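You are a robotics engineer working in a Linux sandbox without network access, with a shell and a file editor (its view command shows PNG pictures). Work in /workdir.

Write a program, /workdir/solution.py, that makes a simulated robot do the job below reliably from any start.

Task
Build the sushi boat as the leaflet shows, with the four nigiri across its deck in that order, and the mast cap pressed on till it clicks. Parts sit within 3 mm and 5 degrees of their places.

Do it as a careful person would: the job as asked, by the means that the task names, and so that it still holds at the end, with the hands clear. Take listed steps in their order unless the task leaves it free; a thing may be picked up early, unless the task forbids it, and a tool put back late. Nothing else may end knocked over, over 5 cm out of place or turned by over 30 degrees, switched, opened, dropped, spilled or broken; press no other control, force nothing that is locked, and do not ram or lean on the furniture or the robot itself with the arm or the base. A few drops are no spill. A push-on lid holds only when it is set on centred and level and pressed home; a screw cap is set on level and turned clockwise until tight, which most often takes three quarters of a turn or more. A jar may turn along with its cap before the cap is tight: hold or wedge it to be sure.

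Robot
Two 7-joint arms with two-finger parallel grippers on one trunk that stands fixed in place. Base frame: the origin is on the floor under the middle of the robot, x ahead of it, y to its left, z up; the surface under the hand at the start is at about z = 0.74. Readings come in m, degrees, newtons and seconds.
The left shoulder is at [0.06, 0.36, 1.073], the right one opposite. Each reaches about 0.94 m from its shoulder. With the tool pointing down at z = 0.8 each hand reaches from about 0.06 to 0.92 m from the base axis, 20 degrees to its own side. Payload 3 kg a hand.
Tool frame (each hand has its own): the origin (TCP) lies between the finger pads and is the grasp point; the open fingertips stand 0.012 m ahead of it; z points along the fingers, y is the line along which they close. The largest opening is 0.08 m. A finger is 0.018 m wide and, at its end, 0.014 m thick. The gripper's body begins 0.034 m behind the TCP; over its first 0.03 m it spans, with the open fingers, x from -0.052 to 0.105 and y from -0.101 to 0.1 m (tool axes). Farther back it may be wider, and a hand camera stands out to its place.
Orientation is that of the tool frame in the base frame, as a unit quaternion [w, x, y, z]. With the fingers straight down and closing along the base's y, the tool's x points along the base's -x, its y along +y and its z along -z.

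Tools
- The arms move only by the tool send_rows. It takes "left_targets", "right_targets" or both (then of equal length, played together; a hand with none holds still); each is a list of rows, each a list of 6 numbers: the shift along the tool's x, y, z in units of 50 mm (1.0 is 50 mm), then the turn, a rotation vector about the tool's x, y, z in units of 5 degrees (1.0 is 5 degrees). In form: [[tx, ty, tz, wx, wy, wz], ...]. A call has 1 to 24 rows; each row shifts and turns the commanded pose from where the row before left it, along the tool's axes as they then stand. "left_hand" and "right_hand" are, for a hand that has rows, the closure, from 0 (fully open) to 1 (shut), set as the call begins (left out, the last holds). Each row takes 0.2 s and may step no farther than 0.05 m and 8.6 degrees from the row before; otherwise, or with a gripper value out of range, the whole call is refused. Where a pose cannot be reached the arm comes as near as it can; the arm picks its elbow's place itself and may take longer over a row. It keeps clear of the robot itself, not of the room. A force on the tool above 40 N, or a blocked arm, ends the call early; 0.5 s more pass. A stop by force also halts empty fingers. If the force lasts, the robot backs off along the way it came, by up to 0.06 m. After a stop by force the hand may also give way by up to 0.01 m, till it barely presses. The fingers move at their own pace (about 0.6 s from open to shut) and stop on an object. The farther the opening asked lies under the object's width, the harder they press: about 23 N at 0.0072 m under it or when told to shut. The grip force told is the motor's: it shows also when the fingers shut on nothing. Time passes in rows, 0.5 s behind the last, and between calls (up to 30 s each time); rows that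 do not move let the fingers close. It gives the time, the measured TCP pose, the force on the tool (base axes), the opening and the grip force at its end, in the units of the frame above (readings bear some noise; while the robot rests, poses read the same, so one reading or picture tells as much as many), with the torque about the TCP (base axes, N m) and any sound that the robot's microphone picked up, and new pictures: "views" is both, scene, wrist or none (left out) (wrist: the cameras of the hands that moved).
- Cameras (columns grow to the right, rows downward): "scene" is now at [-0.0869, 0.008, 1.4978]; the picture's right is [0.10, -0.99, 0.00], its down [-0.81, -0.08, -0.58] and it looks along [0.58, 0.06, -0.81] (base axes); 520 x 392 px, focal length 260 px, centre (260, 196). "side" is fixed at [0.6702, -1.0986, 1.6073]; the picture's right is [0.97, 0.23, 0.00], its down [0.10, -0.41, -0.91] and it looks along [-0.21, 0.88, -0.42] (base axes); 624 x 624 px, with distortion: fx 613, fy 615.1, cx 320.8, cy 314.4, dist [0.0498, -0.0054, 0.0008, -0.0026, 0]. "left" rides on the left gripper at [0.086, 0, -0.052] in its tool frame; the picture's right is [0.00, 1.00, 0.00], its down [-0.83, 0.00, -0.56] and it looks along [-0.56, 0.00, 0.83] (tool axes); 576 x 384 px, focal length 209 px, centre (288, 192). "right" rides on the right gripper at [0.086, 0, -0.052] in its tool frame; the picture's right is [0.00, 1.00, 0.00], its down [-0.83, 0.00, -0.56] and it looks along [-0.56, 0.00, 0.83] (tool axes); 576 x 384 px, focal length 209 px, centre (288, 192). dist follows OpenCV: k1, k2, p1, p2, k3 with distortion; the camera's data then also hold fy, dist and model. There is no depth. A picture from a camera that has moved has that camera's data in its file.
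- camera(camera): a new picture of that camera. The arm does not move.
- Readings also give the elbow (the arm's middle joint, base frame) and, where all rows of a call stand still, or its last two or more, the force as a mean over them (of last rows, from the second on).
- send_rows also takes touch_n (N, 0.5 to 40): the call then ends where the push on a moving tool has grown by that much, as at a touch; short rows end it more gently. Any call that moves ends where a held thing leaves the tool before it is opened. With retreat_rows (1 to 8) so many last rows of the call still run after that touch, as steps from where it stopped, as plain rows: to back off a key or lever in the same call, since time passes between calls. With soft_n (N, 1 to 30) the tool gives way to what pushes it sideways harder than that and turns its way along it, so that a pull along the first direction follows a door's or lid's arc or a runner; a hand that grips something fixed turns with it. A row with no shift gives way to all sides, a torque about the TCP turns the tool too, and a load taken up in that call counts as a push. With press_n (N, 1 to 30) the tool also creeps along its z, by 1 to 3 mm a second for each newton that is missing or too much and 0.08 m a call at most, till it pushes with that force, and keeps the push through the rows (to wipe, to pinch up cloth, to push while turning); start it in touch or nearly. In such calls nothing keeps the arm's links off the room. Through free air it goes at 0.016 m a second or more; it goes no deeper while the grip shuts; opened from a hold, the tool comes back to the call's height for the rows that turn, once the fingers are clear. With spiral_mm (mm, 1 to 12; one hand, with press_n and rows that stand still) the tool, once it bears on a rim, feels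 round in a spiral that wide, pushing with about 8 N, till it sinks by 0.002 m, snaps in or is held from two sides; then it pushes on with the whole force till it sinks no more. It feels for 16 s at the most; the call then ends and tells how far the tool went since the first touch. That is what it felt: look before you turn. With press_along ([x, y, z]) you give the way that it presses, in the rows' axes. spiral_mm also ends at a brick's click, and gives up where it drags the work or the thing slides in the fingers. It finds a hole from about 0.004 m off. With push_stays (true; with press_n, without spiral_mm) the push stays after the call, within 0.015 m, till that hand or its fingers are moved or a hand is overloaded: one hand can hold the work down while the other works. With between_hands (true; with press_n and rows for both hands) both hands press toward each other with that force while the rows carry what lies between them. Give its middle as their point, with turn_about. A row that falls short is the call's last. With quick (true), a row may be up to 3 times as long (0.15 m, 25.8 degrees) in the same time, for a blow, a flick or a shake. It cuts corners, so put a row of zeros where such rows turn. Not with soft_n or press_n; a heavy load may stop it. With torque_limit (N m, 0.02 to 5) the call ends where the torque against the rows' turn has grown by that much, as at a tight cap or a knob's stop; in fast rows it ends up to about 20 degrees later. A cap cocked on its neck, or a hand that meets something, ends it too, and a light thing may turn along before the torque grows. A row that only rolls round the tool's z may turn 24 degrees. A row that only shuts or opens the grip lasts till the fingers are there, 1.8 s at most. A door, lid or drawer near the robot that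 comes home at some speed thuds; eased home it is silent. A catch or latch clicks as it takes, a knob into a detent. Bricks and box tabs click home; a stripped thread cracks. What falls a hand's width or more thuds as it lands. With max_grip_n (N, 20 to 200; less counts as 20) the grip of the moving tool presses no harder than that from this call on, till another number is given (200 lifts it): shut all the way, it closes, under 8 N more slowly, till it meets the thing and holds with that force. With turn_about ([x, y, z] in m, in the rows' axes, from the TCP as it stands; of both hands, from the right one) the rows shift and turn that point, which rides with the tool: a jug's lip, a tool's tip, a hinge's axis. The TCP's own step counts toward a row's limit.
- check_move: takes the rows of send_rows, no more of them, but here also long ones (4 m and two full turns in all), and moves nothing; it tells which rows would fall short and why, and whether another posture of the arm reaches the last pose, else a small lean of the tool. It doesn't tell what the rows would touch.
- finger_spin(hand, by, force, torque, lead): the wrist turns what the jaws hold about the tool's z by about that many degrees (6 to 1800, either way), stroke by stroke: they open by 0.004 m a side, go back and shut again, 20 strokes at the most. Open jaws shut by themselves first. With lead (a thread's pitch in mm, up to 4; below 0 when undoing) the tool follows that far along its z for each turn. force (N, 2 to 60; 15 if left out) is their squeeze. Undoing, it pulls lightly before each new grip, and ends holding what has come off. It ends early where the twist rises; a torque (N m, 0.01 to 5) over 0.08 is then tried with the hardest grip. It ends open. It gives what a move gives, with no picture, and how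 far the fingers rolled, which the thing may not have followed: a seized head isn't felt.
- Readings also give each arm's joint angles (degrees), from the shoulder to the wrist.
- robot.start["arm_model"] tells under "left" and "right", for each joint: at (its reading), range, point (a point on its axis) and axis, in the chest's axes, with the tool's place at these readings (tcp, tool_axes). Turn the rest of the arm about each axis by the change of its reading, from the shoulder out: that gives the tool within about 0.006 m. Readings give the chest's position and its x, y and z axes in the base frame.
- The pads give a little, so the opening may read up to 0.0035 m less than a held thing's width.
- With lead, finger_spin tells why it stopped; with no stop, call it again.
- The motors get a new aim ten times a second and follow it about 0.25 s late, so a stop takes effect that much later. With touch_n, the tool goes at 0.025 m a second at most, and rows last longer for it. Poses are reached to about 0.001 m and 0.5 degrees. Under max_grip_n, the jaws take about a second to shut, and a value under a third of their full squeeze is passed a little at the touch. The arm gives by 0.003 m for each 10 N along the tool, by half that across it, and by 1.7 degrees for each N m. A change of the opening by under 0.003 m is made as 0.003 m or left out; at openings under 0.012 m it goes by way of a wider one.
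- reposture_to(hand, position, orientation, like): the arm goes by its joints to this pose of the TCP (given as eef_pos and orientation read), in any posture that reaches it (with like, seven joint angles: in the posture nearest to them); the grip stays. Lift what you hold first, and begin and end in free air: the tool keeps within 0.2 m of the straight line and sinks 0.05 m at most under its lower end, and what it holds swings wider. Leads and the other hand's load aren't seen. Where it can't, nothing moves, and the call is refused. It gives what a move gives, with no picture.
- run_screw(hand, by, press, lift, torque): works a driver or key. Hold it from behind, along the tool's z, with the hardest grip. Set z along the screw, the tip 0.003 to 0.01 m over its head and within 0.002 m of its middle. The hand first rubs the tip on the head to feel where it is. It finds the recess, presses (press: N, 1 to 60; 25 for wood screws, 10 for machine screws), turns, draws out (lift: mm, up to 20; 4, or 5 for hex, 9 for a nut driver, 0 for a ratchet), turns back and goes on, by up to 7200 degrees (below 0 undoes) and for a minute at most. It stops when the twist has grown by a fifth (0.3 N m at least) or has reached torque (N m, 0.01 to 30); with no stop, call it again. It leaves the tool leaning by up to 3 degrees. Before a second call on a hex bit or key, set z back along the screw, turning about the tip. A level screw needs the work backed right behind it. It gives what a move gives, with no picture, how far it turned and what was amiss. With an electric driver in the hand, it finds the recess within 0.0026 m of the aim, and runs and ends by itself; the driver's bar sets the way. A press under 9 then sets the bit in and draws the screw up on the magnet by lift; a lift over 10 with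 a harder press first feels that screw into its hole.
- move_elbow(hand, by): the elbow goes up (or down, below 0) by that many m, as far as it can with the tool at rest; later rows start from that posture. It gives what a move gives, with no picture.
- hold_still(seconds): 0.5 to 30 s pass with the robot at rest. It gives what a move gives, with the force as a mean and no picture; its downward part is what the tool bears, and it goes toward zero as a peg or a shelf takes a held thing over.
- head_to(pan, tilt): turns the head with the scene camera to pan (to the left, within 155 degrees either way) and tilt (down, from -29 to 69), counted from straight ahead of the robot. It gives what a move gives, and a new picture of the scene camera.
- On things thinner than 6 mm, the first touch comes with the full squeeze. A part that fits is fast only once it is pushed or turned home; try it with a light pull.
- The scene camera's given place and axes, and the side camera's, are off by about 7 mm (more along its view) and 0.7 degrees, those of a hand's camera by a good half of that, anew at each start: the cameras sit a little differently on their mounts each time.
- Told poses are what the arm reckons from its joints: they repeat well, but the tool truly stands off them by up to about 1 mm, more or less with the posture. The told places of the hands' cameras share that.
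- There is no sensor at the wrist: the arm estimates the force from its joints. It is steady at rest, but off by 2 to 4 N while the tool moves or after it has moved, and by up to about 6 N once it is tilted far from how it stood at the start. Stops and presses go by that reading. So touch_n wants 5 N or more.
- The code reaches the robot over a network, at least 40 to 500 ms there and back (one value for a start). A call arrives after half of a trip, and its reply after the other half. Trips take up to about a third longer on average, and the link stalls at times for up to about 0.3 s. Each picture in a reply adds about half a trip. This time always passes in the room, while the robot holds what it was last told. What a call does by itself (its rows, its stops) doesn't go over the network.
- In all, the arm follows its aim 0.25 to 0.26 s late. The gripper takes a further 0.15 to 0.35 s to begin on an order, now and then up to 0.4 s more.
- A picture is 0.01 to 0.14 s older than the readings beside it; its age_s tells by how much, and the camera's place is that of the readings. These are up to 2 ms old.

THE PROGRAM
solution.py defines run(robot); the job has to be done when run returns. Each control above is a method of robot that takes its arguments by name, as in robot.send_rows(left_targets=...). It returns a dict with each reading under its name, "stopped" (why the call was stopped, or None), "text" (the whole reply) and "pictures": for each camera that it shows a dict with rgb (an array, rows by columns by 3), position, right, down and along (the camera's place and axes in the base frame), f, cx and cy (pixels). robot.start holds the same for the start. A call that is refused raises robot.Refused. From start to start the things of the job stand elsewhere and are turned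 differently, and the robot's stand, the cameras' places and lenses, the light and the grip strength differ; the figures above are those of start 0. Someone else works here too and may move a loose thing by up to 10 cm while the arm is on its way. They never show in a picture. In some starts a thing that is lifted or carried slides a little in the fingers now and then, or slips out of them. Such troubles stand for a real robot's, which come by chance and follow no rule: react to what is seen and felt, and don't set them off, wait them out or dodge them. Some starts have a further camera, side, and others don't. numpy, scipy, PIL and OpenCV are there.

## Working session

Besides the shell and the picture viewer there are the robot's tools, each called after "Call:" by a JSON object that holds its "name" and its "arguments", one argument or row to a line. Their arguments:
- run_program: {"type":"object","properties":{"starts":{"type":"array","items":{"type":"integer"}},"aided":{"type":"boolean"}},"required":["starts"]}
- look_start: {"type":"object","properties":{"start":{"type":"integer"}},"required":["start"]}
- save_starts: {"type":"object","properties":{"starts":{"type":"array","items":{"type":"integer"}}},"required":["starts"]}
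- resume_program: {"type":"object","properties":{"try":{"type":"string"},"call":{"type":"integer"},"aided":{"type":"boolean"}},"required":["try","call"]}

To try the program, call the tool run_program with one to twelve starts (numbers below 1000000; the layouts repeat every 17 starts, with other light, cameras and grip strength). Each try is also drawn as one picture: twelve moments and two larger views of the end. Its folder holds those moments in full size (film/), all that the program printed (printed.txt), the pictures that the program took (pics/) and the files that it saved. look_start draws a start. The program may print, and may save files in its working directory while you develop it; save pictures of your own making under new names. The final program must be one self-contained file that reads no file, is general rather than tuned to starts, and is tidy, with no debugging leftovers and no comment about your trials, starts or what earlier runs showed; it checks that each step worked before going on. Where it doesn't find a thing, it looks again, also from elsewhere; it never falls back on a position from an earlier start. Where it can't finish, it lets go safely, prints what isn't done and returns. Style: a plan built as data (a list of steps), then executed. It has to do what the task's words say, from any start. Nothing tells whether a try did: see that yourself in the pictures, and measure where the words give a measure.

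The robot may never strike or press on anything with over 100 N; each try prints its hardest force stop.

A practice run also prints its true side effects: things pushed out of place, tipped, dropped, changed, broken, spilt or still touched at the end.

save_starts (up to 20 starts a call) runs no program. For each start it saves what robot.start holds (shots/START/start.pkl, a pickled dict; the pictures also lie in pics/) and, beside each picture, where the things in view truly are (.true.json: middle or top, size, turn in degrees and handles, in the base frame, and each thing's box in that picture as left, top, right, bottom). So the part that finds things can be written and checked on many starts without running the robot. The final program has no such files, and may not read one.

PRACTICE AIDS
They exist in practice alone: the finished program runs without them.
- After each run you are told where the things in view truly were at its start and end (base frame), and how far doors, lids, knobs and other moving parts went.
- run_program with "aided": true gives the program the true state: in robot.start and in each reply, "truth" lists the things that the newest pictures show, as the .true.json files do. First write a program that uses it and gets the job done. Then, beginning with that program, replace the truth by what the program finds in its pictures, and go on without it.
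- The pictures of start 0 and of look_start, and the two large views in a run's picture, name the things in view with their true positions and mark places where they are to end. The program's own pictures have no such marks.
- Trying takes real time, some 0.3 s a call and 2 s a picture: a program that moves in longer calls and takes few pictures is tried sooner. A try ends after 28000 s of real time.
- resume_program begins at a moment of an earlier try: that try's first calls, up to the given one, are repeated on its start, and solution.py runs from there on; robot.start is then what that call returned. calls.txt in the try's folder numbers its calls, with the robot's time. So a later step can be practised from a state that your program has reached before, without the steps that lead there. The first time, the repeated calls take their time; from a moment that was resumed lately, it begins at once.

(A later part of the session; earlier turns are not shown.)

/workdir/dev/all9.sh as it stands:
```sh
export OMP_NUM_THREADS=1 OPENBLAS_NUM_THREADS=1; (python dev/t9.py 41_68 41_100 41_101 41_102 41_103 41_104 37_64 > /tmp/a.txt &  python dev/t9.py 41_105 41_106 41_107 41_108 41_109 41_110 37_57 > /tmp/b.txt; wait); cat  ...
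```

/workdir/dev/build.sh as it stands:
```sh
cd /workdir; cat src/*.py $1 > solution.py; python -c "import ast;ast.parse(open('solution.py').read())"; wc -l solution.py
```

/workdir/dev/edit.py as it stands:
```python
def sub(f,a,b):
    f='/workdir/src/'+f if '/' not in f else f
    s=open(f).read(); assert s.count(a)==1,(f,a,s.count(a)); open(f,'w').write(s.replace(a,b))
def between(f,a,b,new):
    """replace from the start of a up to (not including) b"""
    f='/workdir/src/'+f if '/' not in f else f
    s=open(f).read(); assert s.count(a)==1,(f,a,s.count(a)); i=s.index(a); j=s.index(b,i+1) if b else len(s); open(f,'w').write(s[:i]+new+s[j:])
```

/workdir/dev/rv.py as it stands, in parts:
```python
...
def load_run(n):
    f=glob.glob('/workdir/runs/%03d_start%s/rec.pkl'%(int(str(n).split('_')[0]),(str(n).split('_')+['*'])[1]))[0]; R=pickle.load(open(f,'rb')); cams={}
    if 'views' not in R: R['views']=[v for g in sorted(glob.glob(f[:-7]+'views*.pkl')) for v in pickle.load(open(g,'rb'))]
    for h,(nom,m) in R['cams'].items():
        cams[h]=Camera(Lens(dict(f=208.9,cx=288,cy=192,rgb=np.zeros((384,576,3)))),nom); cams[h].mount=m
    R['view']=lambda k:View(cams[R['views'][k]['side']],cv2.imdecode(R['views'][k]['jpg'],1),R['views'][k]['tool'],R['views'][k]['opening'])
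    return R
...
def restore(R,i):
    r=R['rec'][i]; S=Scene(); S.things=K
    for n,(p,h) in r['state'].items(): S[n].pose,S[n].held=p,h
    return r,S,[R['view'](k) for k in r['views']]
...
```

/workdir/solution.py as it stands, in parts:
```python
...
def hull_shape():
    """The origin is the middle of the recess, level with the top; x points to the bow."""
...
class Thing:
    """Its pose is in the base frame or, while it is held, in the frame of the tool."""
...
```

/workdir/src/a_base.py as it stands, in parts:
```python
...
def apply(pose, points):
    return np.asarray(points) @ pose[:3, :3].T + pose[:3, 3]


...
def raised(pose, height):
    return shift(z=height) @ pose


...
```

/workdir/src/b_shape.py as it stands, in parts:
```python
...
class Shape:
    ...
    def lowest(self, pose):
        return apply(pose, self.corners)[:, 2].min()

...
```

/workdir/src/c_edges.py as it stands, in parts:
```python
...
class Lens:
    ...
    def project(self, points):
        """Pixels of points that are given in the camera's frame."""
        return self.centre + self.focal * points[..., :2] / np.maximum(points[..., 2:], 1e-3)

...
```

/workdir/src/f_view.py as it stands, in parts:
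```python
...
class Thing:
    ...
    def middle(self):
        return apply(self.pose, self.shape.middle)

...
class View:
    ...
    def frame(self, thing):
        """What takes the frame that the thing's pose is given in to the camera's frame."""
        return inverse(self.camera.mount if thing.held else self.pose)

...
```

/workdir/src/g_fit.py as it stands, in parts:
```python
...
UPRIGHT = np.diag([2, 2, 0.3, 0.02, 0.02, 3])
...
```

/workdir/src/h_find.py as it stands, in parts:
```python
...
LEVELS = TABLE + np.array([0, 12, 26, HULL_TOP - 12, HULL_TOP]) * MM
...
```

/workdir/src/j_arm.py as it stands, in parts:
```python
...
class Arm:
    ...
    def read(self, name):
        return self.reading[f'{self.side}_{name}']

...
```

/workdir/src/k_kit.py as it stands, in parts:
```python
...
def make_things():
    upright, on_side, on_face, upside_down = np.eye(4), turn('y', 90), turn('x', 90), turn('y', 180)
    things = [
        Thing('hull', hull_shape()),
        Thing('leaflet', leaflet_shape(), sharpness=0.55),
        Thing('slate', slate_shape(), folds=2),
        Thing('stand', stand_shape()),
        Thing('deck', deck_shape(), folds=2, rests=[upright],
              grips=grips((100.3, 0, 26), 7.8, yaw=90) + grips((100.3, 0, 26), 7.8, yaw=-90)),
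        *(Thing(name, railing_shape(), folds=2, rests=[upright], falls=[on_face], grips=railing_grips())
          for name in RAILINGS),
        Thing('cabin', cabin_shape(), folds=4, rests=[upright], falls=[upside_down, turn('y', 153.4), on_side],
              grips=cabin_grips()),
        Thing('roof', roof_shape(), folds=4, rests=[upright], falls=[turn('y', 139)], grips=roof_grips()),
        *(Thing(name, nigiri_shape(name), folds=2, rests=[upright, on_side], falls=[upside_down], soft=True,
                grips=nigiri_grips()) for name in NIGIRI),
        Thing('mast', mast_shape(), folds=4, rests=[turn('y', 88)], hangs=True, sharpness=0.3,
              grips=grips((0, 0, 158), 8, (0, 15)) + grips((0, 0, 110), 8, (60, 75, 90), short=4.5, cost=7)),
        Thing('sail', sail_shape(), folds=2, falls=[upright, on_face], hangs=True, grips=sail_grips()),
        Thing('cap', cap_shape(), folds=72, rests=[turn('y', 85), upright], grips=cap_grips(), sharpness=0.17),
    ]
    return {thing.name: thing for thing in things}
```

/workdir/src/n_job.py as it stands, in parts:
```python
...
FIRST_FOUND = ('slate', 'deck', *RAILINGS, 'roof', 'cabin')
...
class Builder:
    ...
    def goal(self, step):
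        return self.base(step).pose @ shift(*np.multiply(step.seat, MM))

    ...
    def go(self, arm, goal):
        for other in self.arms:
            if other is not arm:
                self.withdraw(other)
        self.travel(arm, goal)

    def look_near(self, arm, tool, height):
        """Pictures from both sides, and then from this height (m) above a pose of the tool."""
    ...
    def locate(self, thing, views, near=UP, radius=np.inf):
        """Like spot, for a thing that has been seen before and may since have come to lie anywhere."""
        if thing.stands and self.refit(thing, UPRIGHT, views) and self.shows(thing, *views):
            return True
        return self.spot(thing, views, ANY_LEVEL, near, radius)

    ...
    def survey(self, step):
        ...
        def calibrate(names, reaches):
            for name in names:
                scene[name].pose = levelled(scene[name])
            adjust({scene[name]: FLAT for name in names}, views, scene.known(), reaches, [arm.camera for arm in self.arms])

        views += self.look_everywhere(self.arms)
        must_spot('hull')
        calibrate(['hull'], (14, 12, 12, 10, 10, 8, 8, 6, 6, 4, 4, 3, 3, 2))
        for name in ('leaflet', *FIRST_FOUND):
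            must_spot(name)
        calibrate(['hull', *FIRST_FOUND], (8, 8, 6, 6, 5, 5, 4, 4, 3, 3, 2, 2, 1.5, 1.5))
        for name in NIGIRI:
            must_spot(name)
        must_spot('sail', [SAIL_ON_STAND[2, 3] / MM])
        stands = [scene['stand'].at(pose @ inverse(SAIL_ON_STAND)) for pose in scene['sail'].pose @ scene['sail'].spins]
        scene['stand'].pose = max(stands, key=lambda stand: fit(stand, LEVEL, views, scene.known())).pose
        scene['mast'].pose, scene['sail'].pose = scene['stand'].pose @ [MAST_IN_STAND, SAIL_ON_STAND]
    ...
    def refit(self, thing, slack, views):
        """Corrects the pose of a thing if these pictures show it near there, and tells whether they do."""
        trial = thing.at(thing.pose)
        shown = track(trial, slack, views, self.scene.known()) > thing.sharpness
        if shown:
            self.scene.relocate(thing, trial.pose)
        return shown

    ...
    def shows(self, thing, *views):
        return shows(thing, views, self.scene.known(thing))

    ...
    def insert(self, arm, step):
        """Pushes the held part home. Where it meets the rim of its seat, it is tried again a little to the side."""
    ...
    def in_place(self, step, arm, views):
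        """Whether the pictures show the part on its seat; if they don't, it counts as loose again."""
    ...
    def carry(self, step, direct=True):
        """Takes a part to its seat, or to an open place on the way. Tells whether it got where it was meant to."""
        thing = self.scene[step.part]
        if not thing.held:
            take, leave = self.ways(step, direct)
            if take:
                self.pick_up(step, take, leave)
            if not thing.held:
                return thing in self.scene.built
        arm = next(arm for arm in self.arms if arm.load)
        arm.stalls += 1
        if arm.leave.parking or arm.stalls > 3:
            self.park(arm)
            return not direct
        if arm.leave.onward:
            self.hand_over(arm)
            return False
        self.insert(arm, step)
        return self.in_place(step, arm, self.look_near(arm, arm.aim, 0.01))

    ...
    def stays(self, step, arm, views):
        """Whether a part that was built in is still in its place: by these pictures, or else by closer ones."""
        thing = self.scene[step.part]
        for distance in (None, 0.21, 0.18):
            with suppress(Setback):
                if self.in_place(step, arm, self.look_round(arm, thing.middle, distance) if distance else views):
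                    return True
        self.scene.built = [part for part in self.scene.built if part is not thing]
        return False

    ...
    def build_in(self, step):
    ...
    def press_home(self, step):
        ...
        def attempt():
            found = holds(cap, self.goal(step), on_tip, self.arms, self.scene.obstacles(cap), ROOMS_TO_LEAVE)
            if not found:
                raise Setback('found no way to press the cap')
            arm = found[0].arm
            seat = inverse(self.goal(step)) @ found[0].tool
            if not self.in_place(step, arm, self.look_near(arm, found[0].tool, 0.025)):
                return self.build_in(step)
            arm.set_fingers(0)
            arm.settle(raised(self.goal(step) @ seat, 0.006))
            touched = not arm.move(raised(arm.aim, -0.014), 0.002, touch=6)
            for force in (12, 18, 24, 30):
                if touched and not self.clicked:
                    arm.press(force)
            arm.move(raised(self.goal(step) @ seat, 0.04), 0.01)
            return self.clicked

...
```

```bash
cd /workdir; export OMP_NUM_THREADS=1 OPENBLAS_NUM_THREADS=1; python3 - <<'E'
exec(open('dev/edit.py').read())
sub('n_job.py',"""        if thing.stands and self.refit(thing, UPRIGHT, views) and self.shows(thing, *views):
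""","""        perched = thing.stands or thing.shape.lowest(thing.pose) > LEVELS[-1] + 0.02
        if perched and self.refit(thing, UPRIGHT, views) and self.shows(thing, *views):
""")
sub('n_job.py',"""        self.insert(arm, step)
        return self.in_place(step, arm, self.look_near(arm, arm.aim, 0.01))""","""        self.insert(arm, step)
        return self.stays(step, arm, self.look_near(arm, arm.aim, 0.01))""")
sub('n_job.py',"""            if not self.in_place(step, arm, self.look_near(arm, found[0].tool, 0.025)):
                return self.build_in(step)
""","""            if not self.stays(step, arm, self.look_near(arm, found[0].tool, 0.025)):
                return self.build_in(step)
            self.go(arm, raised(self.goal(step) @ seat, 0.025))
""")
sub('n_job.py','"""Whether a part that was built in is still in its place: by these pictures, or else by closer ones."""','"""Whether a part that was built in is in its place: by these pictures, or else by more from all round."""')
E
timeout 560 bash dev/all9.sh; cat dev/sum.sh
```

```text
41_68 44s
41_100 42s
41_101 (sail 0.39/0.52) 40s
41_102 46s
41_103 (hull 0.94/0.38) 44s
41_104 (hull 0.91/0.43) 48s
37_64 (omelette 0.38/0.65) 41s
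41_105 44s
41_106 46s
41_107 48s
41_108 47s
41_109 (other railing 0.31/0.69) (sail 0.34/0.57) 46s
41_110 42s
37_57 40s
# sum.sh RUN: the noteworthy lines of each log
for d in /workdir/runs/$1_start*; do echo "== $d $(grep -c 'IN PLACE' $d/log.txt) placed, pecks $(grep -o 'pecks [0-9]*' $d/log.txt | cut -d' ' -f2 | tr '\n' ' ')"; egrep "SLID|REJECTED|NOT |shows False|REFUSED|lowered False|TRUTH|thud" $d/log.txt | sed -E 's/ yaw[^ ]* tilt[^ ]*//g' | cut -c1-${2:-130} | head -${3:-14}; done
```

```bash
cd /workdir; python3 - <<'E'
exec(open('dev/edit.py').read())
sub('k_kit.py',"Thing('hull', hull_shape()),","Thing('hull', hull_shape(), sharpness=0.15),  # till the cameras are calibrated")
sub('n_job.py',"""        for name in ('leaflet', *FIRST_FOUND):""","""        scene['hull'].sharpness = Thing.sharpness
        for name in ('leaflet', *FIRST_FOUND):""")
E
bash dev/build.sh dev/log.py; cp solution.py keep/dev_042.py
```

```text
2336 solution.py
```

Call:
{"name": "run_program", "arguments": {
  "starts": [68,84,111,112,113,114,115,116,110,106],
  "aided": true
}}

```text
start 68: the program ran to its end; ended at 1417 s after 785 calls; force stops 0; side effects: none; picture: runs/042_start68/film.png
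truly, at the start (base frame, m): boat hull middle [0.5, 0.017, 0.782], turned -89.0 degrees; bamboo deck middle [0.332, -0.029, 0.754], turned 92.0 degrees; boat cabin middle [0.508, 0.307, 0.763], turned -22.0 degrees; cabin roof middle [0.614, 0.463, 0.756], turned -170.0 degrees; boat railing middle [0.362, -0.233, 0.752], turned 115.0 degrees; boat railing middle [0.353, -0.342, 0.752], turned -180.0 degrees; boat mast middle [0.475, -0.335, 0.834], turned -90.0 degrees; boat sail middle [0.56, -0.297, 0.809], turned -90.0 degrees; tuna nigiri middle [0.271, 0.404, 0.753], turned -174.0 degrees; omelette nigiri middle [0.36, 0.448, 0.759], turned -171.0 degrees; prawn nigiri middle [0.584, 0.318, 0.753], turned -128.0 degrees; mackerel nigiri middle [0.528, 0.384, 0.753], turned -113.0 degrees; mast cap middle [0.613, -0.232, 0.749], turned 76.0 degrees; sushi slate middle [0.354, 0.309, 0.746], turned -90.0 degrees; sushi boat leaflet middle [0.786, 0.045, 0.873], turned -100.0 degrees
truly, at the end (base frame, m): boat hull middle [0.5, 0.017, 0.782], turned -89.0 degrees; bamboo deck middle [0.499, 0.064, 0.794], turned -89.0 degrees; boat cabin middle [0.497, 0.212, 0.815], turned -89.0 degrees; cabin roof middle [0.497, 0.212, 0.846], turned -179.0 degrees; boat railing middle [0.561, 0.065, 0.804], turned 91.0 degrees; boat railing middle [0.438, 0.063, 0.804], turned -89.0 degrees; boat mast middle [0.502, -0.096, 0.87], turned -89.0 degrees; boat sail middle [0.503, -0.096, 0.903], turned -89.0 degrees; tuna nigiri middle [0.499, 0.132, 0.805], turned -89.0 degrees; omelette nigiri middle [0.499, 0.086, 0.805], turned 91.0 degrees; prawn nigiri middle [0.5, 0.04, 0.805], turned -89.0 degrees; mackerel nigiri middle [0.501, -0.006, 0.805], turned 92.0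 degrees; mast cap middle [0.502, -0.096, 0.965], turned 20.0 degrees; sushi slate middle [0.354, 0.309, 0.746], turned -90.0 degrees
257 Setback: found no free way
285 Setback: the arm fell short
451 moved: roof 67 at 450.6
518 Setback: found no free way
558 Setback: found no free way
561 Setback: found no free way
565 Setback: found no free way
1258 Setback: stopped in row 9 (right hand): the arm was blocked (forearm on something outside); the commanded pose is now the measured one
cpu 195 s, 224 pictures

start 84: the program ran to its end; ended at 6115 s after 3529 calls; force stops 0; side effects: none; picture: runs/042_start84/film.png
truly, at the start (base frame, m): boat hull middle [0.66, 0.058, 0.782], turned -91.0 degrees; bamboo deck middle [0.507, 0.054, 0.754], turned -93.0 degrees; boat cabin middle [0.645, 0.353, 0.763], turned -103.0 degrees; cabin roof middle [0.656, 0.501, 0.756], turned 88.0 degrees; boat railing middle [0.78, -0.374, 0.752], turned -145.0 degrees; boat railing middle [0.455, -0.21, 0.752], turned 108.0 degrees; boat mast middle [0.625, -0.285, 0.834], turned -90.0 degrees; boat sail middle [0.71, -0.247, 0.809], turned -90.0 degrees; tuna nigiri middle [0.523, 0.423, 0.765], turned 35.0 degrees; omelette nigiri middle [0.781, 0.236, 0.753], turned 4.0 degrees; prawn nigiri middle [0.433, 0.315, 0.753], turned -14.0 degrees; mackerel nigiri middle [0.732, 0.394, 0.753], turned 81.0 degrees; mast cap middle [0.55, -0.321, 0.749], turned -48.0 degrees; sushi slate middle [0.516, 0.405, 0.746], turned -91.0 degrees
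truly, at the end (base frame, m): 
298 Setback: stopped in row 5 (right hand): the held thing left the tool; the commanded pose is now the measured one
319 moved: other railing 43 at 319.1
554 Setback: the other railing did not go home
782 Setback: the other railing did not go home
1065 Setback: the other railing did not go home
1350 Setback: the other railing did not go home
1617 Setback: the other railing did not go home
1898 Setback: the other railing did not go home
2185 Setback: the other railing did not go home
2507 Setback: the other railing did not go home
2767 Setback: the other railing did not go home
3046 Setback: the other railing did not go home
3326 Setback: the other railing did not go home
3612 Setback: the other railing did not go home
3887 Setback: the other railing did not go home
4166 Setback: the other railing did not go home
4444 Setback: the other railing did not go home
4727 Setback: the other railing did not go home
5002 Setback: the other railing did not go home
5281 Setback: the other railing did not go home
5560 Setback: the other railing did not go home
5828 Setback: the other railing did not go home
6109 Setback: the other railing did not go home
6109 Stopped: the other railing did not go home. Not done: build in other railing, build in cabin, build in roof, build in tuna, build in omelette, build in prawn, build in mackerel, build in mast, build in sail, build in cap, press home cap, inspect parts
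cpu 360 s, 1085 pictures

start 111: the program ran to its end; ended at 1622 s after 756 calls; force stops 0; side effects: none; picture: runs/042_start111/film.png
truly, at the start (base frame, m): boat hull middle [0.508, -0.026, 0.782], turned -92.0 degrees; bamboo deck middle [0.338, -0.013, 0.754], turned -103.0 degrees; boat cabin middle [0.649, 0.39, 0.763], turned -65.0 degrees; cabin roof middle [0.315, 0.415, 0.756], turned -178.0 degrees; boat railing middle [0.303, -0.366, 0.752], turned -76.0 degrees; boat railing middle [0.389, -0.274, 0.752], turned -98.0 degrees; boat mast middle [0.475, -0.385, 0.834], turned -90.0 degrees; boat sail middle [0.56, -0.347, 0.809], turned -90.0 degrees; tuna nigiri middle [0.431, 0.405, 0.753], turned 87.0 degrees; omelette nigiri middle [0.352, 0.198, 0.765], turned 112.0 degrees; prawn nigiri middle [0.283, 0.255, 0.753], turned -168.0 degrees; mackerel nigiri middle [0.598, 0.26, 0.753], turned 14.0 degrees; mast cap middle [0.636, 0.034, 0.749], turned -151.0 degrees; sushi slate middle [0.36, 0.25, 0.746], turned -90.0 degrees; sushi boat leaflet middle [0.79, 0.03, 0.873], turned -89.0 degrees
truly, at the end (base frame, m): boat hull middle [0.508, -0.026, 0.782], turned -92.0 degrees; bamboo deck middle [0.51, 0.02, 0.794], turned 88.0 degrees; boat cabin middle [0.517, 0.168, 0.815], turned -92.0 degrees; cabin roof middle [0.517, 0.168, 0.846], turned -92.0 degrees; boat railing middle [0.449, 0.023, 0.804], turned -92.0 degrees; boat railing middle [0.572, 0.018, 0.804], turned -92.0 degrees; boat mast middle [0.503, -0.14, 0.87], turned 87.0 degrees; boat sail middle [0.503, -0.14, 0.903], turned -93.0 degrees; tuna nigiri middle [0.514, 0.088, 0.805], turned -92.0 degrees; omelette nigiri middle [0.512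, 0.043, 0.805], turned 88.0 degrees; prawn nigiri middle [0.51, -0.001, 0.805], turned -93.0 degrees; mackerel nigiri middle [0.507, -0.049, 0.805], turned 88.0 degrees; mast cap middle [0.503, -0.14, 0.965], turned -133.0 degrees; sushi slate middle [0.36, 0.25, 0.746], turned -90.0 degrees
639 moved: tuna 74 at 638.9
cpu 254 s, 215 pictures

start 112: the program ran to its end; ended at 1479 s after 728 calls; force stops 0; side effects: none; picture: runs/042_start112/film.png
truly, at the start (base frame, m): boat hull middle [0.555, 0.074, 0.782], turned -90.0 degrees; bamboo deck middle [0.397, 0.109, 0.754], turned 92.0 degrees; boat cabin middle [0.56, 0.353, 0.763], turned 10.0 degrees; cabin roof middle [0.533, 0.514, 0.756], turned 99.0 degrees; boat railing middle [0.361, -0.234, 0.752], turned -58.0 degrees; boat railing middle [0.677, -0.033, 0.752], turned -97.0 degrees; boat mast middle [0.525, -0.285, 0.834], turned -90.0 degrees; boat sail middle [0.61, -0.247, 0.809], turned -90.0 degrees; tuna nigiri middle [0.463, 0.365, 0.761], turned 62.0 degrees; omelette nigiri middle [0.633, 0.467, 0.753], turned -32.0 degrees; prawn nigiri middle [0.379, 0.356, 0.765], turned 121.0 degrees; mackerel nigiri middle [0.348, 0.466, 0.753], turned 13.0 degrees; mast cap middle [0.35, -0.039, 0.749], turned 179.0 degrees; sushi slate middle [0.402, 0.355, 0.746], turned -97.0 degrees; sushi boat leaflet middle [0.842, 0.134, 0.873], turned -99.0 degrees
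truly, at the end (base frame, m): boat hull middle [0.555, 0.074, 0.782], turned -90.0 degrees; bamboo deck middle [0.556, 0.12, 0.794], turned -90.0 degrees; boat cabin middle [0.555, 0.268, 0.815], turned -90.0 degrees; cabin roof middle [0.555, 0.268, 0.846], turned -180.0 degrees; boat railing middle [0.493, 0.119, 0.804], turned 90.0 degrees; boat railing middle [0.617, 0.12, 0.804], turned 90.0 degrees; boat mast middle [0.555, -0.04, 0.87], turned -90.0 degrees; boat sail middle [0.554, -0.041, 0.903], turned -90.0 degrees; tuna nigiri middle [0.555, 0.189, 0.805], turned 90.0 degrees; omelette nigiri middle [0.555, 0.142, 0.805], turned -90.0 degrees; prawn nigiri middle [0.555, 0.098, 0.805], turned 90.0 degrees; mackerel nigiri middle [0.555, 0.051, 0.805], turned -90.0 degrees; sushi slate middle [0.403, 0.355, 0.746], turned -97.0 degrees
cpu 190 s, 207 pictures

start 113: the program ran to its end; ended at 1212 s after 685 calls; force stops 0; side effects: none; picture: runs/042_start113/film.png
truly, at the start (base frame, m): boat hull middle [0.545, -0.039, 0.782], turned -94.0 degrees; bamboo deck middle [0.323, -0.015, 0.754], turned -85.0 degrees; boat cabin middle [0.473, 0.296, 0.763], turned -7.0 degrees; cabin roof middle [0.636, 0.282, 0.756], turned 54.0 degrees; boat railing middle [0.399, -0.284, 0.752], turned -86.0 degrees; boat railing middle [0.341, -0.256, 0.752], turned 80.0 degrees; boat mast middle [0.475, -0.385, 0.834], turned -90.0 degrees; boat sail middle [0.56, -0.347, 0.809], turned -90.0 degrees; tuna nigiri middle [0.339, 0.43, 0.753], turned 43.0 degrees; omelette nigiri middle [0.498, 0.423, 0.753], turned 166.0 degrees; prawn nigiri middle [0.374, 0.143, 0.765], turned 172.0 degrees; mackerel nigiri middle [0.329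, 0.178, 0.765], turned -168.0 degrees; mast cap middle [0.462, -0.44, 0.749], turned -44.0 degrees; sushi boat leaflet middle [0.789, -0.007, 0.873], turned -84.0 degrees; sushi slate middle [0.365, 0.26, 0.746], turned -99.0 degrees
truly, at the end (base frame, m): boat hull middle [0.545, -0.039, 0.782], turned -94.0 degrees; bamboo deck middle [0.548, 0.007, 0.794], turned 86.0 degrees; boat cabin middle [0.559, 0.154, 0.815], turned -4.0 degrees; cabin roof middle [0.559, 0.154, 0.846], turned 176.0 degrees; boat railing middle [0.609, 0.003, 0.804], turned -94.0 degrees; boat railing middle [0.487, 0.012, 0.804], turned 86.0 degrees; boat mast middle [0.537, -0.153, 0.87], turned -4.0 degrees; boat sail middle [0.536, -0.153, 0.903], turned -94.0 degrees; tuna nigiri middle [0.553, 0.075, 0.805], turned 86.0 degrees; omelette nigiri middle [0.55, 0.03, 0.805], turned 86.0 degrees; prawn nigiri middle [0.547, -0.017, 0.805], turned -94.0 degrees; mackerel nigiri middle [0.544, -0.062, 0.805], turned -94.0 degrees; mast cap middle [0.537, -0.153, 0.965], turned -19.0 degrees; sushi slate middle [0.365, 0.26, 0.746], turned -99.0 degrees
cpu 166 s, 199 pictures

start 114: the program ran to its end; ended at 1516 s after 759 calls; force stops 0; side effects: none; picture: runs/042_start114/film.png
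truly, at the start (base frame, m): boat hull middle [0.505, 0.024, 0.782], turned -90.0 degrees; bamboo deck middle [0.343, 0.052, 0.754], turned -97.0 degrees; boat cabin middle [0.635, 0.281, 0.763], turned -43.0 degrees; cabin roof middle [0.61, 0.47, 0.756], turned -8.0 degrees; boat railing middle [0.326, -0.152, 0.752], turned -56.0 degrees; boat railing middle [0.368, -0.353, 0.752], turned 50.0 degrees; boat mast middle [0.475, -0.335, 0.834], turned -90.0 degrees; boat sail middle [0.56, -0.297, 0.809], turned -90.0 degrees; tuna nigiri middle [0.385, 0.34, 0.765], turned 83.0 degrees; omelette nigiri middle [0.3, 0.361, 0.76], turned -127.0 degrees; prawn nigiri middle [0.29, 0.262, 0.753], turned -3.0 degrees; mackerel nigiri middle [0.464, 0.366, 0.753], turned -50.0 degrees; mast cap middle [0.635, -0.03, 0.749], turned -165.0 degrees; sushi boat leaflet middle [0.775, -0.046, 0.873], turned -92.0 degrees; sushi slate middle [0.36, 0.3, 0.746], turned -90.0 degrees
truly, at the end (base frame, m): boat hull middle [0.505, 0.024, 0.782], turned -90.0 degrees; bamboo deck middle [0.505, 0.071, 0.794], turned 90.0 degrees; boat cabin middle [0.505, 0.218, 0.815], turned 90.0 degrees; cabin roof middle [0.504, 0.218, 0.846], turned 90.0 degrees; boat railing middle [0.566, 0.07, 0.804], turned 90.0 degrees; boat railing middle [0.444, 0.071, 0.804], turned 90.0 degrees; boat mast middle [0.505, -0.09, 0.87], turned -90.0 degrees; boat sail middle [0.505, -0.09, 0.903], turned -90.0 degrees; tuna nigiri middle [0.505, 0.139, 0.805], turned -90.0 degrees; omelette nigiri middle [0.505, 0.093, 0.805], turned 90.0 degrees; prawn nigiri middle [0.505, 0.047, 0.805], turned 90.0 degrees; mackerel nigiri middle [0.505, 0.002, 0.805], turned -90.0 degrees; mast cap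 middle [0.505, -0.09, 0.965], turned 35.0 degrees; sushi slate middle [0.36, 0.3, 0.746], turned -90.0 degrees
563 Setback: the tuna is no longer there
577 moved: tuna 55 at 576.9
cpu 248 s, 211 pictures

start 115: the program did not end by itself; ended at 887 s after 426 calls; force stops 0; side effects: none; picture: runs/042_start115/film.png
truly, at the start (base frame, m): boat hull middle [0.531, 0.057, 0.782], turned -94.0 degrees; bamboo deck middle [0.351, 0.06, 0.754], turned -79.0 degrees; boat cabin middle [0.449, 0.476, 0.763], turned 77.0 degrees; cabin roof middle [0.658, 0.438, 0.756], turned -173.0 degrees; boat railing middle [0.635, -0.357, 0.752], turned 28.0 degrees; boat railing middle [0.388, -0.263, 0.752], turned 110.0 degrees; boat mast middle [0.475, -0.285, 0.834], turned -90.0 degrees; boat sail middle [0.56, -0.247, 0.809], turned -90.0 degrees; tuna nigiri middle [0.431, 0.332, 0.753], turned -43.0 degrees; omelette nigiri middle [0.283, 0.282, 0.753], turned -178.0 degrees; prawn nigiri middle [0.607, 0.346, 0.753], turned -40.0 degrees; mackerel nigiri middle [0.354, 0.501, 0.753], turned 17.0 degrees; mast cap middle [0.341, -0.109, 0.749], turned 92.0 degrees; sushi slate middle [0.351, 0.321, 0.746], turned -92.0 degrees; sushi boat leaflet middle [0.788, 0.026, 0.873], turned -95.0 degrees
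truly, at the end (base frame, m): boat hull middle [0.531, 0.057, 0.782], turned -95.0 degrees; bamboo deck middle [0.535, 0.103, 0.794], turned -95.0 degrees; boat cabin middle [0.547, 0.251, 0.815], turned -94.0 degrees; cabin roof middle [0.547, 0.251, 0.846], turned -95.0 degrees; boat railing middle [0.596, 0.099, 0.804], turned 85.0 degrees; boat railing middle [0.473, 0.108, 0.804], turned 85.0 degrees; boat mast middle [0.475, -0.285, 0.834], turned -90.0 degrees; boat sail middle [0.56, -0.247, 0.809], turned -90.0 degrees; tuna nigiri middle [0.506, 0.441, 0.753], turned -136.0 degrees; omelette nigiri middle [0.283, 0.282, 0.753], turned -178.0 degrees; prawn nigiri middle [0.607, 0.346, 0.753], turned -40.0 degrees; mackerel nigiri middle [0.354, 0.501, 0.753], turned 17.0 degrees; mast cap middle [0.341, -0.109, 0.749], turned 92.0 degrees; sushi boat leaflet middle [0.788, 0.026, 0.873], turned -95.0 degrees; sushi slate middle [0.351, 0.321, 0.746], turned -92.0 degrees
618 Setback: a finger met something at the tuna
848 Setback: the tuna has slipped

start 116: the program ran to its end; ended at 1680 s after 755 calls; force stops 0; side effects: none; picture: runs/042_start116/film.png
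truly, at the start (base frame, m): boat hull middle [0.667, 0.007, 0.782], turned -89.0 degrees; bamboo deck middle [0.468, 0.025, 0.754], turned 98.0 degrees; boat cabin middle [0.742, 0.344, 0.763], turned -46.0 degrees; cabin roof middle [0.652, 0.448, 0.756], turned -102.0 degrees; boat railing middle [0.409, -0.261, 0.752], turned -114.0 degrees; boat railing middle [0.502, -0.382, 0.752], turned 80.0 degrees; boat mast middle [0.575, -0.335, 0.834], turned -90.0 degrees; boat sail middle [0.66, -0.297, 0.809], turned -90.0 degrees; tuna nigiri middle [0.386, 0.439, 0.753], turned -159.0 degrees; omelette nigiri middle [0.381, 0.333, 0.753], turned -150.0 degrees; prawn nigiri middle [0.538, 0.299, 0.753], turned 23.0 degrees; mackerel nigiri middle [0.462, 0.434, 0.76], turned -165.0 degrees; mast cap middle [0.494, -0.25, 0.749], turned -146.0 degrees; sushi slate middle [0.46, 0.3, 0.746], turned -90.0 degrees; sushi boat leaflet middle [0.893, -0.033, 0.873], turned -82.0 degrees
truly, at the end (base frame, m): boat hull middle [0.667, 0.007, 0.782], turned -89.0 degrees; bamboo deck middle [0.666, 0.053, 0.794], turned -89.0 degrees; boat cabin middle [0.665, 0.201, 0.815], turned -180.0 degrees; cabin roof middle [0.665, 0.201, 0.846], turned 0.0 degrees; boat railing middle [0.728, 0.053, 0.804], turned 91.0 degrees; boat railing middle [0.605, 0.052, 0.804], turned 91.0 degrees; boat mast middle [0.668, -0.107, 0.87], turned -89.0 degrees; boat sail middle [0.668, -0.108, 0.903], turned -89.0 degrees; tuna nigiri middle [0.666, 0.122, 0.805], turned 91.0 degrees; omelette nigiri middle [0.666, 0.076, 0.805], turned 90.0 degrees; prawn nigiri middle [0.666, 0.03, 0.805], turned 91.0 degrees; mackerel nigiri middle [0.667, -0.017, 0.805], turned 90.0 degrees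; mast cap middle [0.668, -0.107, 0.965], turned 125.0 degrees; sushi slate middle [0.46, 0.3, 0.746], turned -90.0 degrees
149 moved: deck 83 at 149.4
825 Setback: stopped in row 5 (left hand): the held thing left the tool; the commanded pose is now the measured one
858 Setback: stopped in row 4 (left hand): the held thing left the tool; the commanded pose is now the measured one
cpu 206 s, 227 pictures

start 110: the program ran to its end; ended at 1953 s after 1156 calls; force stops 0; side effects: none; picture: runs/042_start110/film.png
truly, at the start (base frame, m): boat hull middle [0.625, 0.108, 0.782], turned 87.0 degrees; bamboo deck middle [0.453, 0.06, 0.754], turned -93.0 degrees; boat cabin middle [0.714, 0.416, 0.763], turned 43.0 degrees; cabin roof middle [0.583, 0.539, 0.756], turned -123.0 degrees; boat railing middle [0.376, 0.067, 0.752], turned 91.0 degrees; boat railing middle [0.535, -0.331, 0.752], turned -177.0 degrees; boat mast middle [0.575, -0.235, 0.834], turned -90.0 degrees; boat sail middle [0.66, -0.197, 0.809], turned -90.0 degrees; tuna nigiri middle [0.55, 0.453, 0.753], turned 22.0 degrees; omelette nigiri middle [0.48, 0.55, 0.765], turned 66.0 degrees; prawn nigiri middle [0.359, 0.364, 0.754], turned 132.0 degrees; mackerel nigiri middle [0.392, 0.486, 0.76], turned -124.0 degrees; mast cap middle [0.447, -0.143, 0.749], turned 44.0 degrees; sushi slate middle [0.446, 0.441, 0.746], turned -100.0 degrees
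truly, at the end (base frame, m): boat hull middle [0.625, 0.108, 0.782], turned 87.0 degrees; bamboo deck middle [0.622, 0.062, 0.794], turned -93.0 degrees; boat cabin middle [0.614, -0.086, 0.815], turned -3.0 degrees; cabin roof middle [0.613, -0.086, 0.846], turned 87.0 degrees; boat railing middle [0.561, 0.066, 0.804], turned 87.0 degrees; boat railing middle [0.684, 0.058, 0.804], turned 87.0 degrees; boat mast middle [0.632, 0.222, 0.87], turned -93.0 degrees; boat sail middle [0.631, 0.222, 0.903], turned -93.0 degrees; tuna nigiri middle [0.618, -0.007, 0.805], turned 87.0 degrees; omelette nigiri middle [0.621, 0.039, 0.805], turned 87.0 degrees; prawn nigiri middle [0.624, 0.085, 0.805], turned 87.0 degrees; mackerel nigiri middle [0.626, 0.131, 0.805], turned 87.0 degrees; mast cap middle [0.632, 0.222, 0.965], turned 33.0 degrees; sushi slate middle [0.446, 0.441, 0.746], turned -100.0 degrees
1198 Setback: the sail did not go home
1421 Setback: the sail did not go home
1640 Setback: the sail did not go home
1641 Setback: found no free way
1641 Setback: found no free way
1641 Setback: found no free way
1641 Setback: found no free way
1641 Setback: found no free way
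1641 Setback: found no free way
1641 Setback: found no free way
1641 Setback: found no free way
1641 Setback: found no free way
1641 Setback: found no free way
1641 Setback: found no free way
1641 Setback: found no free way
1692 Setback: cannot put the sail back
cpu 238 s, 345 pictures

start 106: the program ran to its end; ended at 1536 s after 745 calls; force stops 0; side effects: none; picture: runs/042_start106/film.png
truly, at the start (base frame, m): boat hull middle [0.636, 0.089, 0.782], turned -93.0 degrees; bamboo deck middle [0.434, 0.07, 0.754], turned -83.0 degrees; boat cabin middle [0.557, 0.577, 0.763], turned -139.0 degrees; cabin roof middle [0.601, 0.37, 0.756], turned -103.0 degrees; boat railing middle [0.5, -0.167, 0.752], turned 100.0 degrees; boat railing middle [0.44, -0.234, 0.752], turned 96.0 degrees; boat mast middle [0.575, -0.285, 0.834], turned -90.0 degrees; boat sail middle [0.66, -0.247, 0.809], turned -90.0 degrees; tuna nigiri middle [0.677, 0.496, 0.753], turned -172.0 degrees; omelette nigiri middle [0.706, 0.379, 0.753], turned 63.0 degrees; prawn nigiri middle [0.465, 0.206, 0.753], turned -100.0 degrees; mackerel nigiri middle [0.458, 0.335, 0.765], turned -6.0 degrees; mast cap middle [0.459, -0.407, 0.749], turned -180.0 degrees; sushi slate middle [0.462, 0.351, 0.746], turned -85.0 degrees
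truly, at the end (base frame, m): boat hull middle [0.636, 0.089, 0.782], turned -93.0 degrees; bamboo deck middle [0.638, 0.136, 0.794], turned -93.0 degrees; boat cabin middle [0.646, 0.283, 0.815], turned 177.0 degrees; cabin roof middle [0.646, 0.283, 0.846], turned -3.0 degrees; boat railing middle [0.577, 0.139, 0.804], turned 87.0 degrees; boat railing middle [0.699, 0.131, 0.804], turned 88.0 degrees; boat mast middle [0.631, -0.025, 0.87], turned -93.0 degrees; boat sail middle [0.631, -0.025, 0.903], turned -93.0 degrees; tuna nigiri middle [0.642, 0.205, 0.805], turned 87.0 degrees; omelette nigiri middle [0.639, 0.159, 0.805], turned 87.0 degrees; prawn nigiri middle [0.638, 0.112, 0.805], turned -92.0 degrees; mackerel nigiri middle [0.634, 0.067, 0.805], turned -93.0 degrees; mast cap middle [0.63, -0.025, 0.965], turned -43.0 degrees; sushi slate middle [0.462, 0.351, 0.746], turned -85.0 degrees
400 Setback: stopped (left hand): the held thing left the tool; the commanded pose is now the measured one
432 moved: cabin 219 at 432.3
cpu 189 s, 211 pictures
```

```bash
cd /workdir; ls runs/042_start115; tail -3 runs/042_start115/calls.txt; grep -n "other railing\|touch\|lowered" runs/042_start84/log.txt | sed -n 1,42p | cut -c1-150
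```

```text
calls.txt
film
film.png
pics
printed.txt
solution.py
424 884.1 s reposture_to
425 885.6 s send_rows
426 886.7 s send_rows
6:  72.9  #5 spot other railing 14 views ratio0.60 sup0.76 moved0 err[1.8 0.4 -0.4] yaw-0.2 tilt0/0
29: 170.7   touch [-0.1 0.3 9.4] F [0.2 -0.5 -0.5] [-1.0 -1.9 0.8]
31: 171.6   lowered True pecks 1 at [-0.2 0.1 -0.8 0.0 -0.1 -0.1]
51: 251.9   touch [0.6 0.2 10.8] F [-0.9 0.9 1.2] [-0.5 1.0 2.7]
53: 252.8   lowered True pecks 1 at [0.3 0.3 -0.1 -0.1 0.0 0.1]
59: 262.1 APPROACH other railing right cost2.0 w12 open30 lean0 [35.0 0.0 24.0] call 134
60: 277.1  #36 spot other railing 3 views ratio1.14 sup0.83 moved1 err[1.5 0.9 -0.7] yaw-0.1 tilt0/0
62: 277.1 GRASP other railing
64: 296.0  #37 other railing  held 0.68 err[0.8 1.0 -1.0] yaw0.3 tilt0/0
66: 296.0 INSERT other railing call 152
70: 299.0  #38 other railing ASKEW gap0.0 held 0.09 
71: 299.0 SHED other railing gap0.0
72: 303.3 SEARCH other railing
73: 319.1  #39 spot other railing 3 views ratio1.07 sup0.63 moved43 
74: 319.1 PRINT moved: other railing 43 at 319.1
75: 319.1 APPROACH other railing right cost0.0 w12 open30 lean0 [0.0 0.0 22.0] call 165
76: 335.1  #40 spot other railing 3 views ratio1.10 sup0.75 moved1 
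78: 335.1 GRASP other railing
80: 354.5  #41 other railing  held 0.96 err[-2.0 -1.3 -0.1] yaw-0.2 tilt0/180
82: 354.5 INSERT other railing call 183
83: 368.4  #42 other railing  held 0.92 err[-0.8 -2.8 -0.3] yaw0.1 tilt0/180
85: 371.3  #44 other railing  held 0.94 err[-0.5 -2.8 -0.8] yaw0.3 tilt0/180
87: 374.1  #46 other railing  held 0.93 err[-0.1 -2.2 -0.5] yaw0.3 tilt0/180
89: 381.0   touch [0.1 0.6 21.0] F [0.5 0.4 2.2] [0.4 0.6 3.4]
90: 382.0  #48 other railing  held 0.94 err[-0.2 -1.7 -1.0] yaw0.2 tilt0/180
91: 383.4   lowered False pecks 1 at [0.7 -0.1 20.2 -0.1 -0.1 -0.1]
92: 391.6  #49 other railing  held 0.94 err[0.2 -2.1 -0.8] yaw-0.4 tilt0/180
94: 397.5  #51 other railing  held 0.90 err[0.2 -2.1 -0.9] yaw0.1 tilt0/180
96: 403.5  #53 other railing  held 0.97 err[-0.4 -2.1 -0.2] yaw-0.4 tilt0/180
98: 407.6   touch [0.2 0.1 20.8] F [0.6 -0.4 3.1] [1.0 0.2 2.8]
99: 408.5  #55 other railing  held 0.94 err[-0.2 -2.4 -1.2] yaw0.2 tilt0/180
100: 409.9   lowered False pecks 1 at [-0.1 0.5 20.2 -0.1 -0.0 -0.1]
101: 418.2  #56 other railing  held 0.94 err[-0.4 -2.8 -1.3] yaw0.2 tilt0/180
103: 424.2  #58 other railing  held 0.96 err[-0.6 -2.0 -1.0] yaw0.4 tilt0/179
105: 429.9  #60 other railing  held 0.96 err[-0.4 -1.8 -0.8] yaw0.4 tilt0/180
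107: 434.0   touch [0.7 0.5 21.0] F [-1.1 0.6 1.8] [-0.9 0.3 2.3]
108: 434.9  #62 other railing  held 0.97 err[-0.2 -2.3 -1.0] yaw0.4 tilt0/180
109: 436.3   lowered False pecks 1 at [-0.3 -0.2 19.9 -0.1 0.1 -0.0]
110: 444.5  #63 other railing  held 0.88 err[-0.4 -2.3 -1.2] yaw-0.3 tilt0/180
112: 450.4  #65 other railing  held 0.94 err[-0.3 -1.9 -0.8] yaw0.3 tilt0/180
114: 456.2  #67 other railing  held 0.93 err[0.0 -2.6 -0.3] yaw-0.3 tilt0/180
116: 463.2   touch [0.7 0.7 21.1] F [-1.5 -0.5 2.4] [-1.5 -0.5 3.8]
```

```bash
cd /workdir; grep -n "sail\|touch\|lowered\|mast\|lined" runs/042_start110/log.txt | awk -F: '$1>215' | sed -n 14,62p | cut -c1-150
```

```text
243: 929.5 RELEASE mast F [-0.7 1.2 1.8]
245: 942.5  #123 mast  0.61>0.66  [-0.2 0.3 -0.6 -0.2 0.1 1.5] err[-0.3 1.3 -1.0] yaw1.4 tilt0/0
247: 942.5 IN PLACE mast
248: 942.5 APPROACH sail left cost1.1 w14 open32 lean15 [0.0 0.0 83.0] call 582
249: 956.5  #124 sail  0.49>0.76  [0.1 1.3 -0.1 0.0 0.0 -0.1] err[0.2 1.2 0.2] yaw0.0 tilt0/0
252: 956.5 GRASP sail
254: 972.9  #125 sail  held 0.88 err[0.2 1.0 -0.0] yaw0.0 tilt0/0
256: 972.9 INSERT sail call 596
257: 985.3  #126 sail  held 0.39 err[-0.3 -4.1 4.5] yaw0.0 tilt0/2 SLID 0.71 [1.5 -0.1 4.4 -0.0 0.6 -0.2] err[-0.4 -3.4 -0.1] yaw0.2 tilt0/2
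259: 985.3  #128 mast  0.56>0.62  [0.1 0.5 -0.2 -0.1 0.2 0.1] err[-0.5 1.3 -0.1] yaw-0.0 tilt0/0
260: 992.6  #129 sail  held 0.71 err[-0.5 -2.5 -0.4] yaw-0.1 tilt0/2
262: 992.6  #131 mast  0.59>0.61  [0.0 -0.1 -0.1 0.0 0.0 0.1] err[-0.5 1.2 -0.3] yaw0.1 tilt0/0
263: 999.5  #132 sail  held 0.67 err[-1.0 -2.7 -0.0] yaw0.1 tilt1/1
265: 999.5  #134 mast  0.59>0.60  [0.0 -0.0 -0.1 -0.0 0.0 0.1] err[-0.6 1.2 -0.3] yaw0.2 tilt0/0
266: 999.5   lined up [1.6 -0.2 3.3 -0.1 0.8 -0.0] err[-1.0 -2.3 0.8] yaw0.0 tilt1/1
267:1007.3   touch [1.1 -0.1 111.1] F [0.6 -0.2 1.0] [0.8 -0.9 -0.1]
268:1008.3  #135 sail  held 0.70 err[-0.3 -1.9 1.4] yaw0.1 tilt1/1
269:1009.6   lowered False pecks 1 at [0.5 -0.3 110.2 -0.1 -0.3 -0.1]
270:1021.3  #136 sail  held 0.69 err[-0.6 -2.6 1.0] yaw0.2 tilt0/2
272:1021.3  #138 mast  0.61>0.61  [-0.1 -0.4 -0.2 0.2 -0.1 0.1] err[-0.6 0.8 0.4] yaw0.3 tilt0/0
273:1028.1  #139 sail  held 0.71 err[-0.1 -2.3 1.0] yaw0.4 tilt0/2
275:1028.1  #141 mast  0.61>0.60  [-0.0 -0.0 -0.2 0.0 -0.0 0.1] err[-0.6 0.7 0.3] yaw0.4 tilt0/0
276:1035.6  #142 sail  held 0.69 err[-0.2 -2.5 2.0] yaw0.3 tilt0/2
278:1035.6  #144 mast  0.60>0.60  [-0.0 -0.1 -0.2 -0.0 -0.0 0.1] err[-0.6 0.7 0.2] yaw0.4 tilt0/0
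279:1035.6   lined up [1.6 -0.2 2.9 0.2 0.9 0.1] err[-0.2 -2.5 2.0] yaw0.2 tilt1/2
280:1046.2   touch [1.1 -0.2 111.6] F [0.7 0.4 0.2] [0.1 -0.8 3.0]
281:1047.2  #145 sail  held 0.70 err[-0.7 -2.3 1.7] yaw0.3 tilt0/2
282:1048.5   lowered False pecks 1 at [0.0 -0.4 110.8 -0.0 0.1 -0.1]
283:1057.4  #146 sail  held 0.73 err[-0.4 -2.2 1.8] yaw0.3 tilt0/2
285:1057.4  #148 mast  0.64>0.66  [0.2 0.4 0.0 0.1 -0.0 0.1] err[-0.4 1.0 0.3] yaw0.5 tilt0/0
286:1062.2  #149 sail  held 0.72 err[-0.3 -1.6 2.0] yaw0.4 tilt0/2
288:1062.2  #151 mast  0.64>0.65  [-0.1 -0.1 0.0 0.0 -0.1 0.0] err[-0.3 1.0 0.3] yaw0.5 tilt0/0
289:1070.5  #152 sail  held 0.70 err[-0.2 -2.3 1.4] yaw-0.5 tilt0/2
291:1070.5  #154 mast  0.63>0.64  [-0.0 -0.0 0.0 -0.0 -0.0 0.1] err[-0.3 1.0 0.4] yaw0.6 tilt0/0
292:1070.5   lined up [1.6 -0.3 2.8 0.2 0.9 0.2] err[-0.3 -2.3 1.5] yaw-0.6 tilt0/2
293:1078.7   touch [0.8 0.3 111.7] F [1.7 0.0 0.8] [2.1 0.3 2.3]
294:1079.8  #155 sail  held 0.72 err[-0.8 -2.0 1.7] yaw-0.4 tilt0/1
295:1081.2   lowered False pecks 1 at [0.3 1.1 111.0 0.3 -0.5 -0.0]
296:1089.9  #156 sail  held 0.75 err[-1.2 -2.4 1.7] yaw-0.3 tilt0/2
298:1089.9  #158 mast  0.62>0.61  [0.0 0.0 -0.1 0.1 0.1 0.0] err[-0.5 0.9 0.2] yaw0.6 tilt0/0
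299:1093.5  #159 sail  held 0.73 err[-0.3 -2.4 1.8] yaw-0.4 tilt0/2
301:1093.5  #161 mast  0.60>0.60  [-0.0 -0.1 -0.0 0.0 -0.0 0.0] err[-0.4 0.9 0.1] yaw0.6 tilt0/0
302:1099.9  #162 sail  held 0.71 err[-0.2 -2.5 1.2] yaw-0.3 tilt0/2
304:1099.9  #164 mast  0.58>0.57  [-0.0 0.0 -0.0 0.0 -0.1 0.0] err[-0.4 0.9 0.1] yaw0.6 tilt0/0
305:1099.9   lined up [1.6 -0.3 2.6 0.3 -0.0 0.2] err[-0.2 -3.1 1.3] yaw-0.3 tilt0/2
306:1104.3   touch [1.1 0.1 112.2] F [-0.8 -0.7 0.7] [1.8 0.0 0.5]
307:1105.3  #165 sail  held 0.68 err[-0.4 -3.6 2.1] yaw-0.3 tilt0/3
308:1106.6   lowered False pecks 1 at [-0.7 -0.1 111.0 -0.1 0.0 0.0]
309:1115.4  #166 sail  held 0.69 err[-1.0 -3.1 1.6] yaw-0.3 tilt0/3
```

```bash
cd /workdir; export OMP_NUM_THREADS=1 OPENBLAS_NUM_THREADS=1; grep -n "def railing_shape" -A10 src/e_parts.py; cat > dev/q18.py <<'E'
exec(open('/workdir/dev/rv.py').read().split("if __name__")[0])
def part_run(n,ks):
    d=glob.glob('/workdir/runs/%03d_start%s'%(int(n.split('_')[0]),n.split('_')[1]))[0]
    return d
R=load_run('42_84'); ims=[]
for i in (36,40):
    r,S,V=restore(R,i); t=S[r['name']]; t.pose=r['result'][0]
    for v in V:
        c=v.lens.project(apply(v.frame(t),t.middle[None]))[0]
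        im=cv2.getRectSubPix(np.ascontiguousarray(v.rgb[...,::-1]),(260,170),tuple(map(float,c)))
        ims.append(cv2.resize((255*(im/255.)**.7).astype('u1')[::-1,::-1],None,fx=2,fy=2,interpolation=cv2.INTER_CUBIC))
cv2.imwrite('/workdir/v/d.png',np.vstack([np.hstack(ims[i:i+3]) for i in range(0,len(ims),3)]))
E
python3 dev/q18.py
```

```text
33:def railing_shape():
34-    return Shape([Solid(block(87, 6, 17, 25), 'red'), Solid(block(83.8, 6, 0, 17), 'red')], spacing=4)
35-
36-
37-def cabin_shape():
38-    return Shape([Solid(block(22, 22, 0, 38), 'pine'), Solid(block(8, 8, 38, 44) + ring(6, 6, 46), 'pine')],
39-                 loop(ring(10.4, 10.4, 0)))
40-
41-
42-def roof_shape():
43-    return Shape([Solid(block(27, 27, 0, 10) + ring(4, 4, 26), 'blue'),
```

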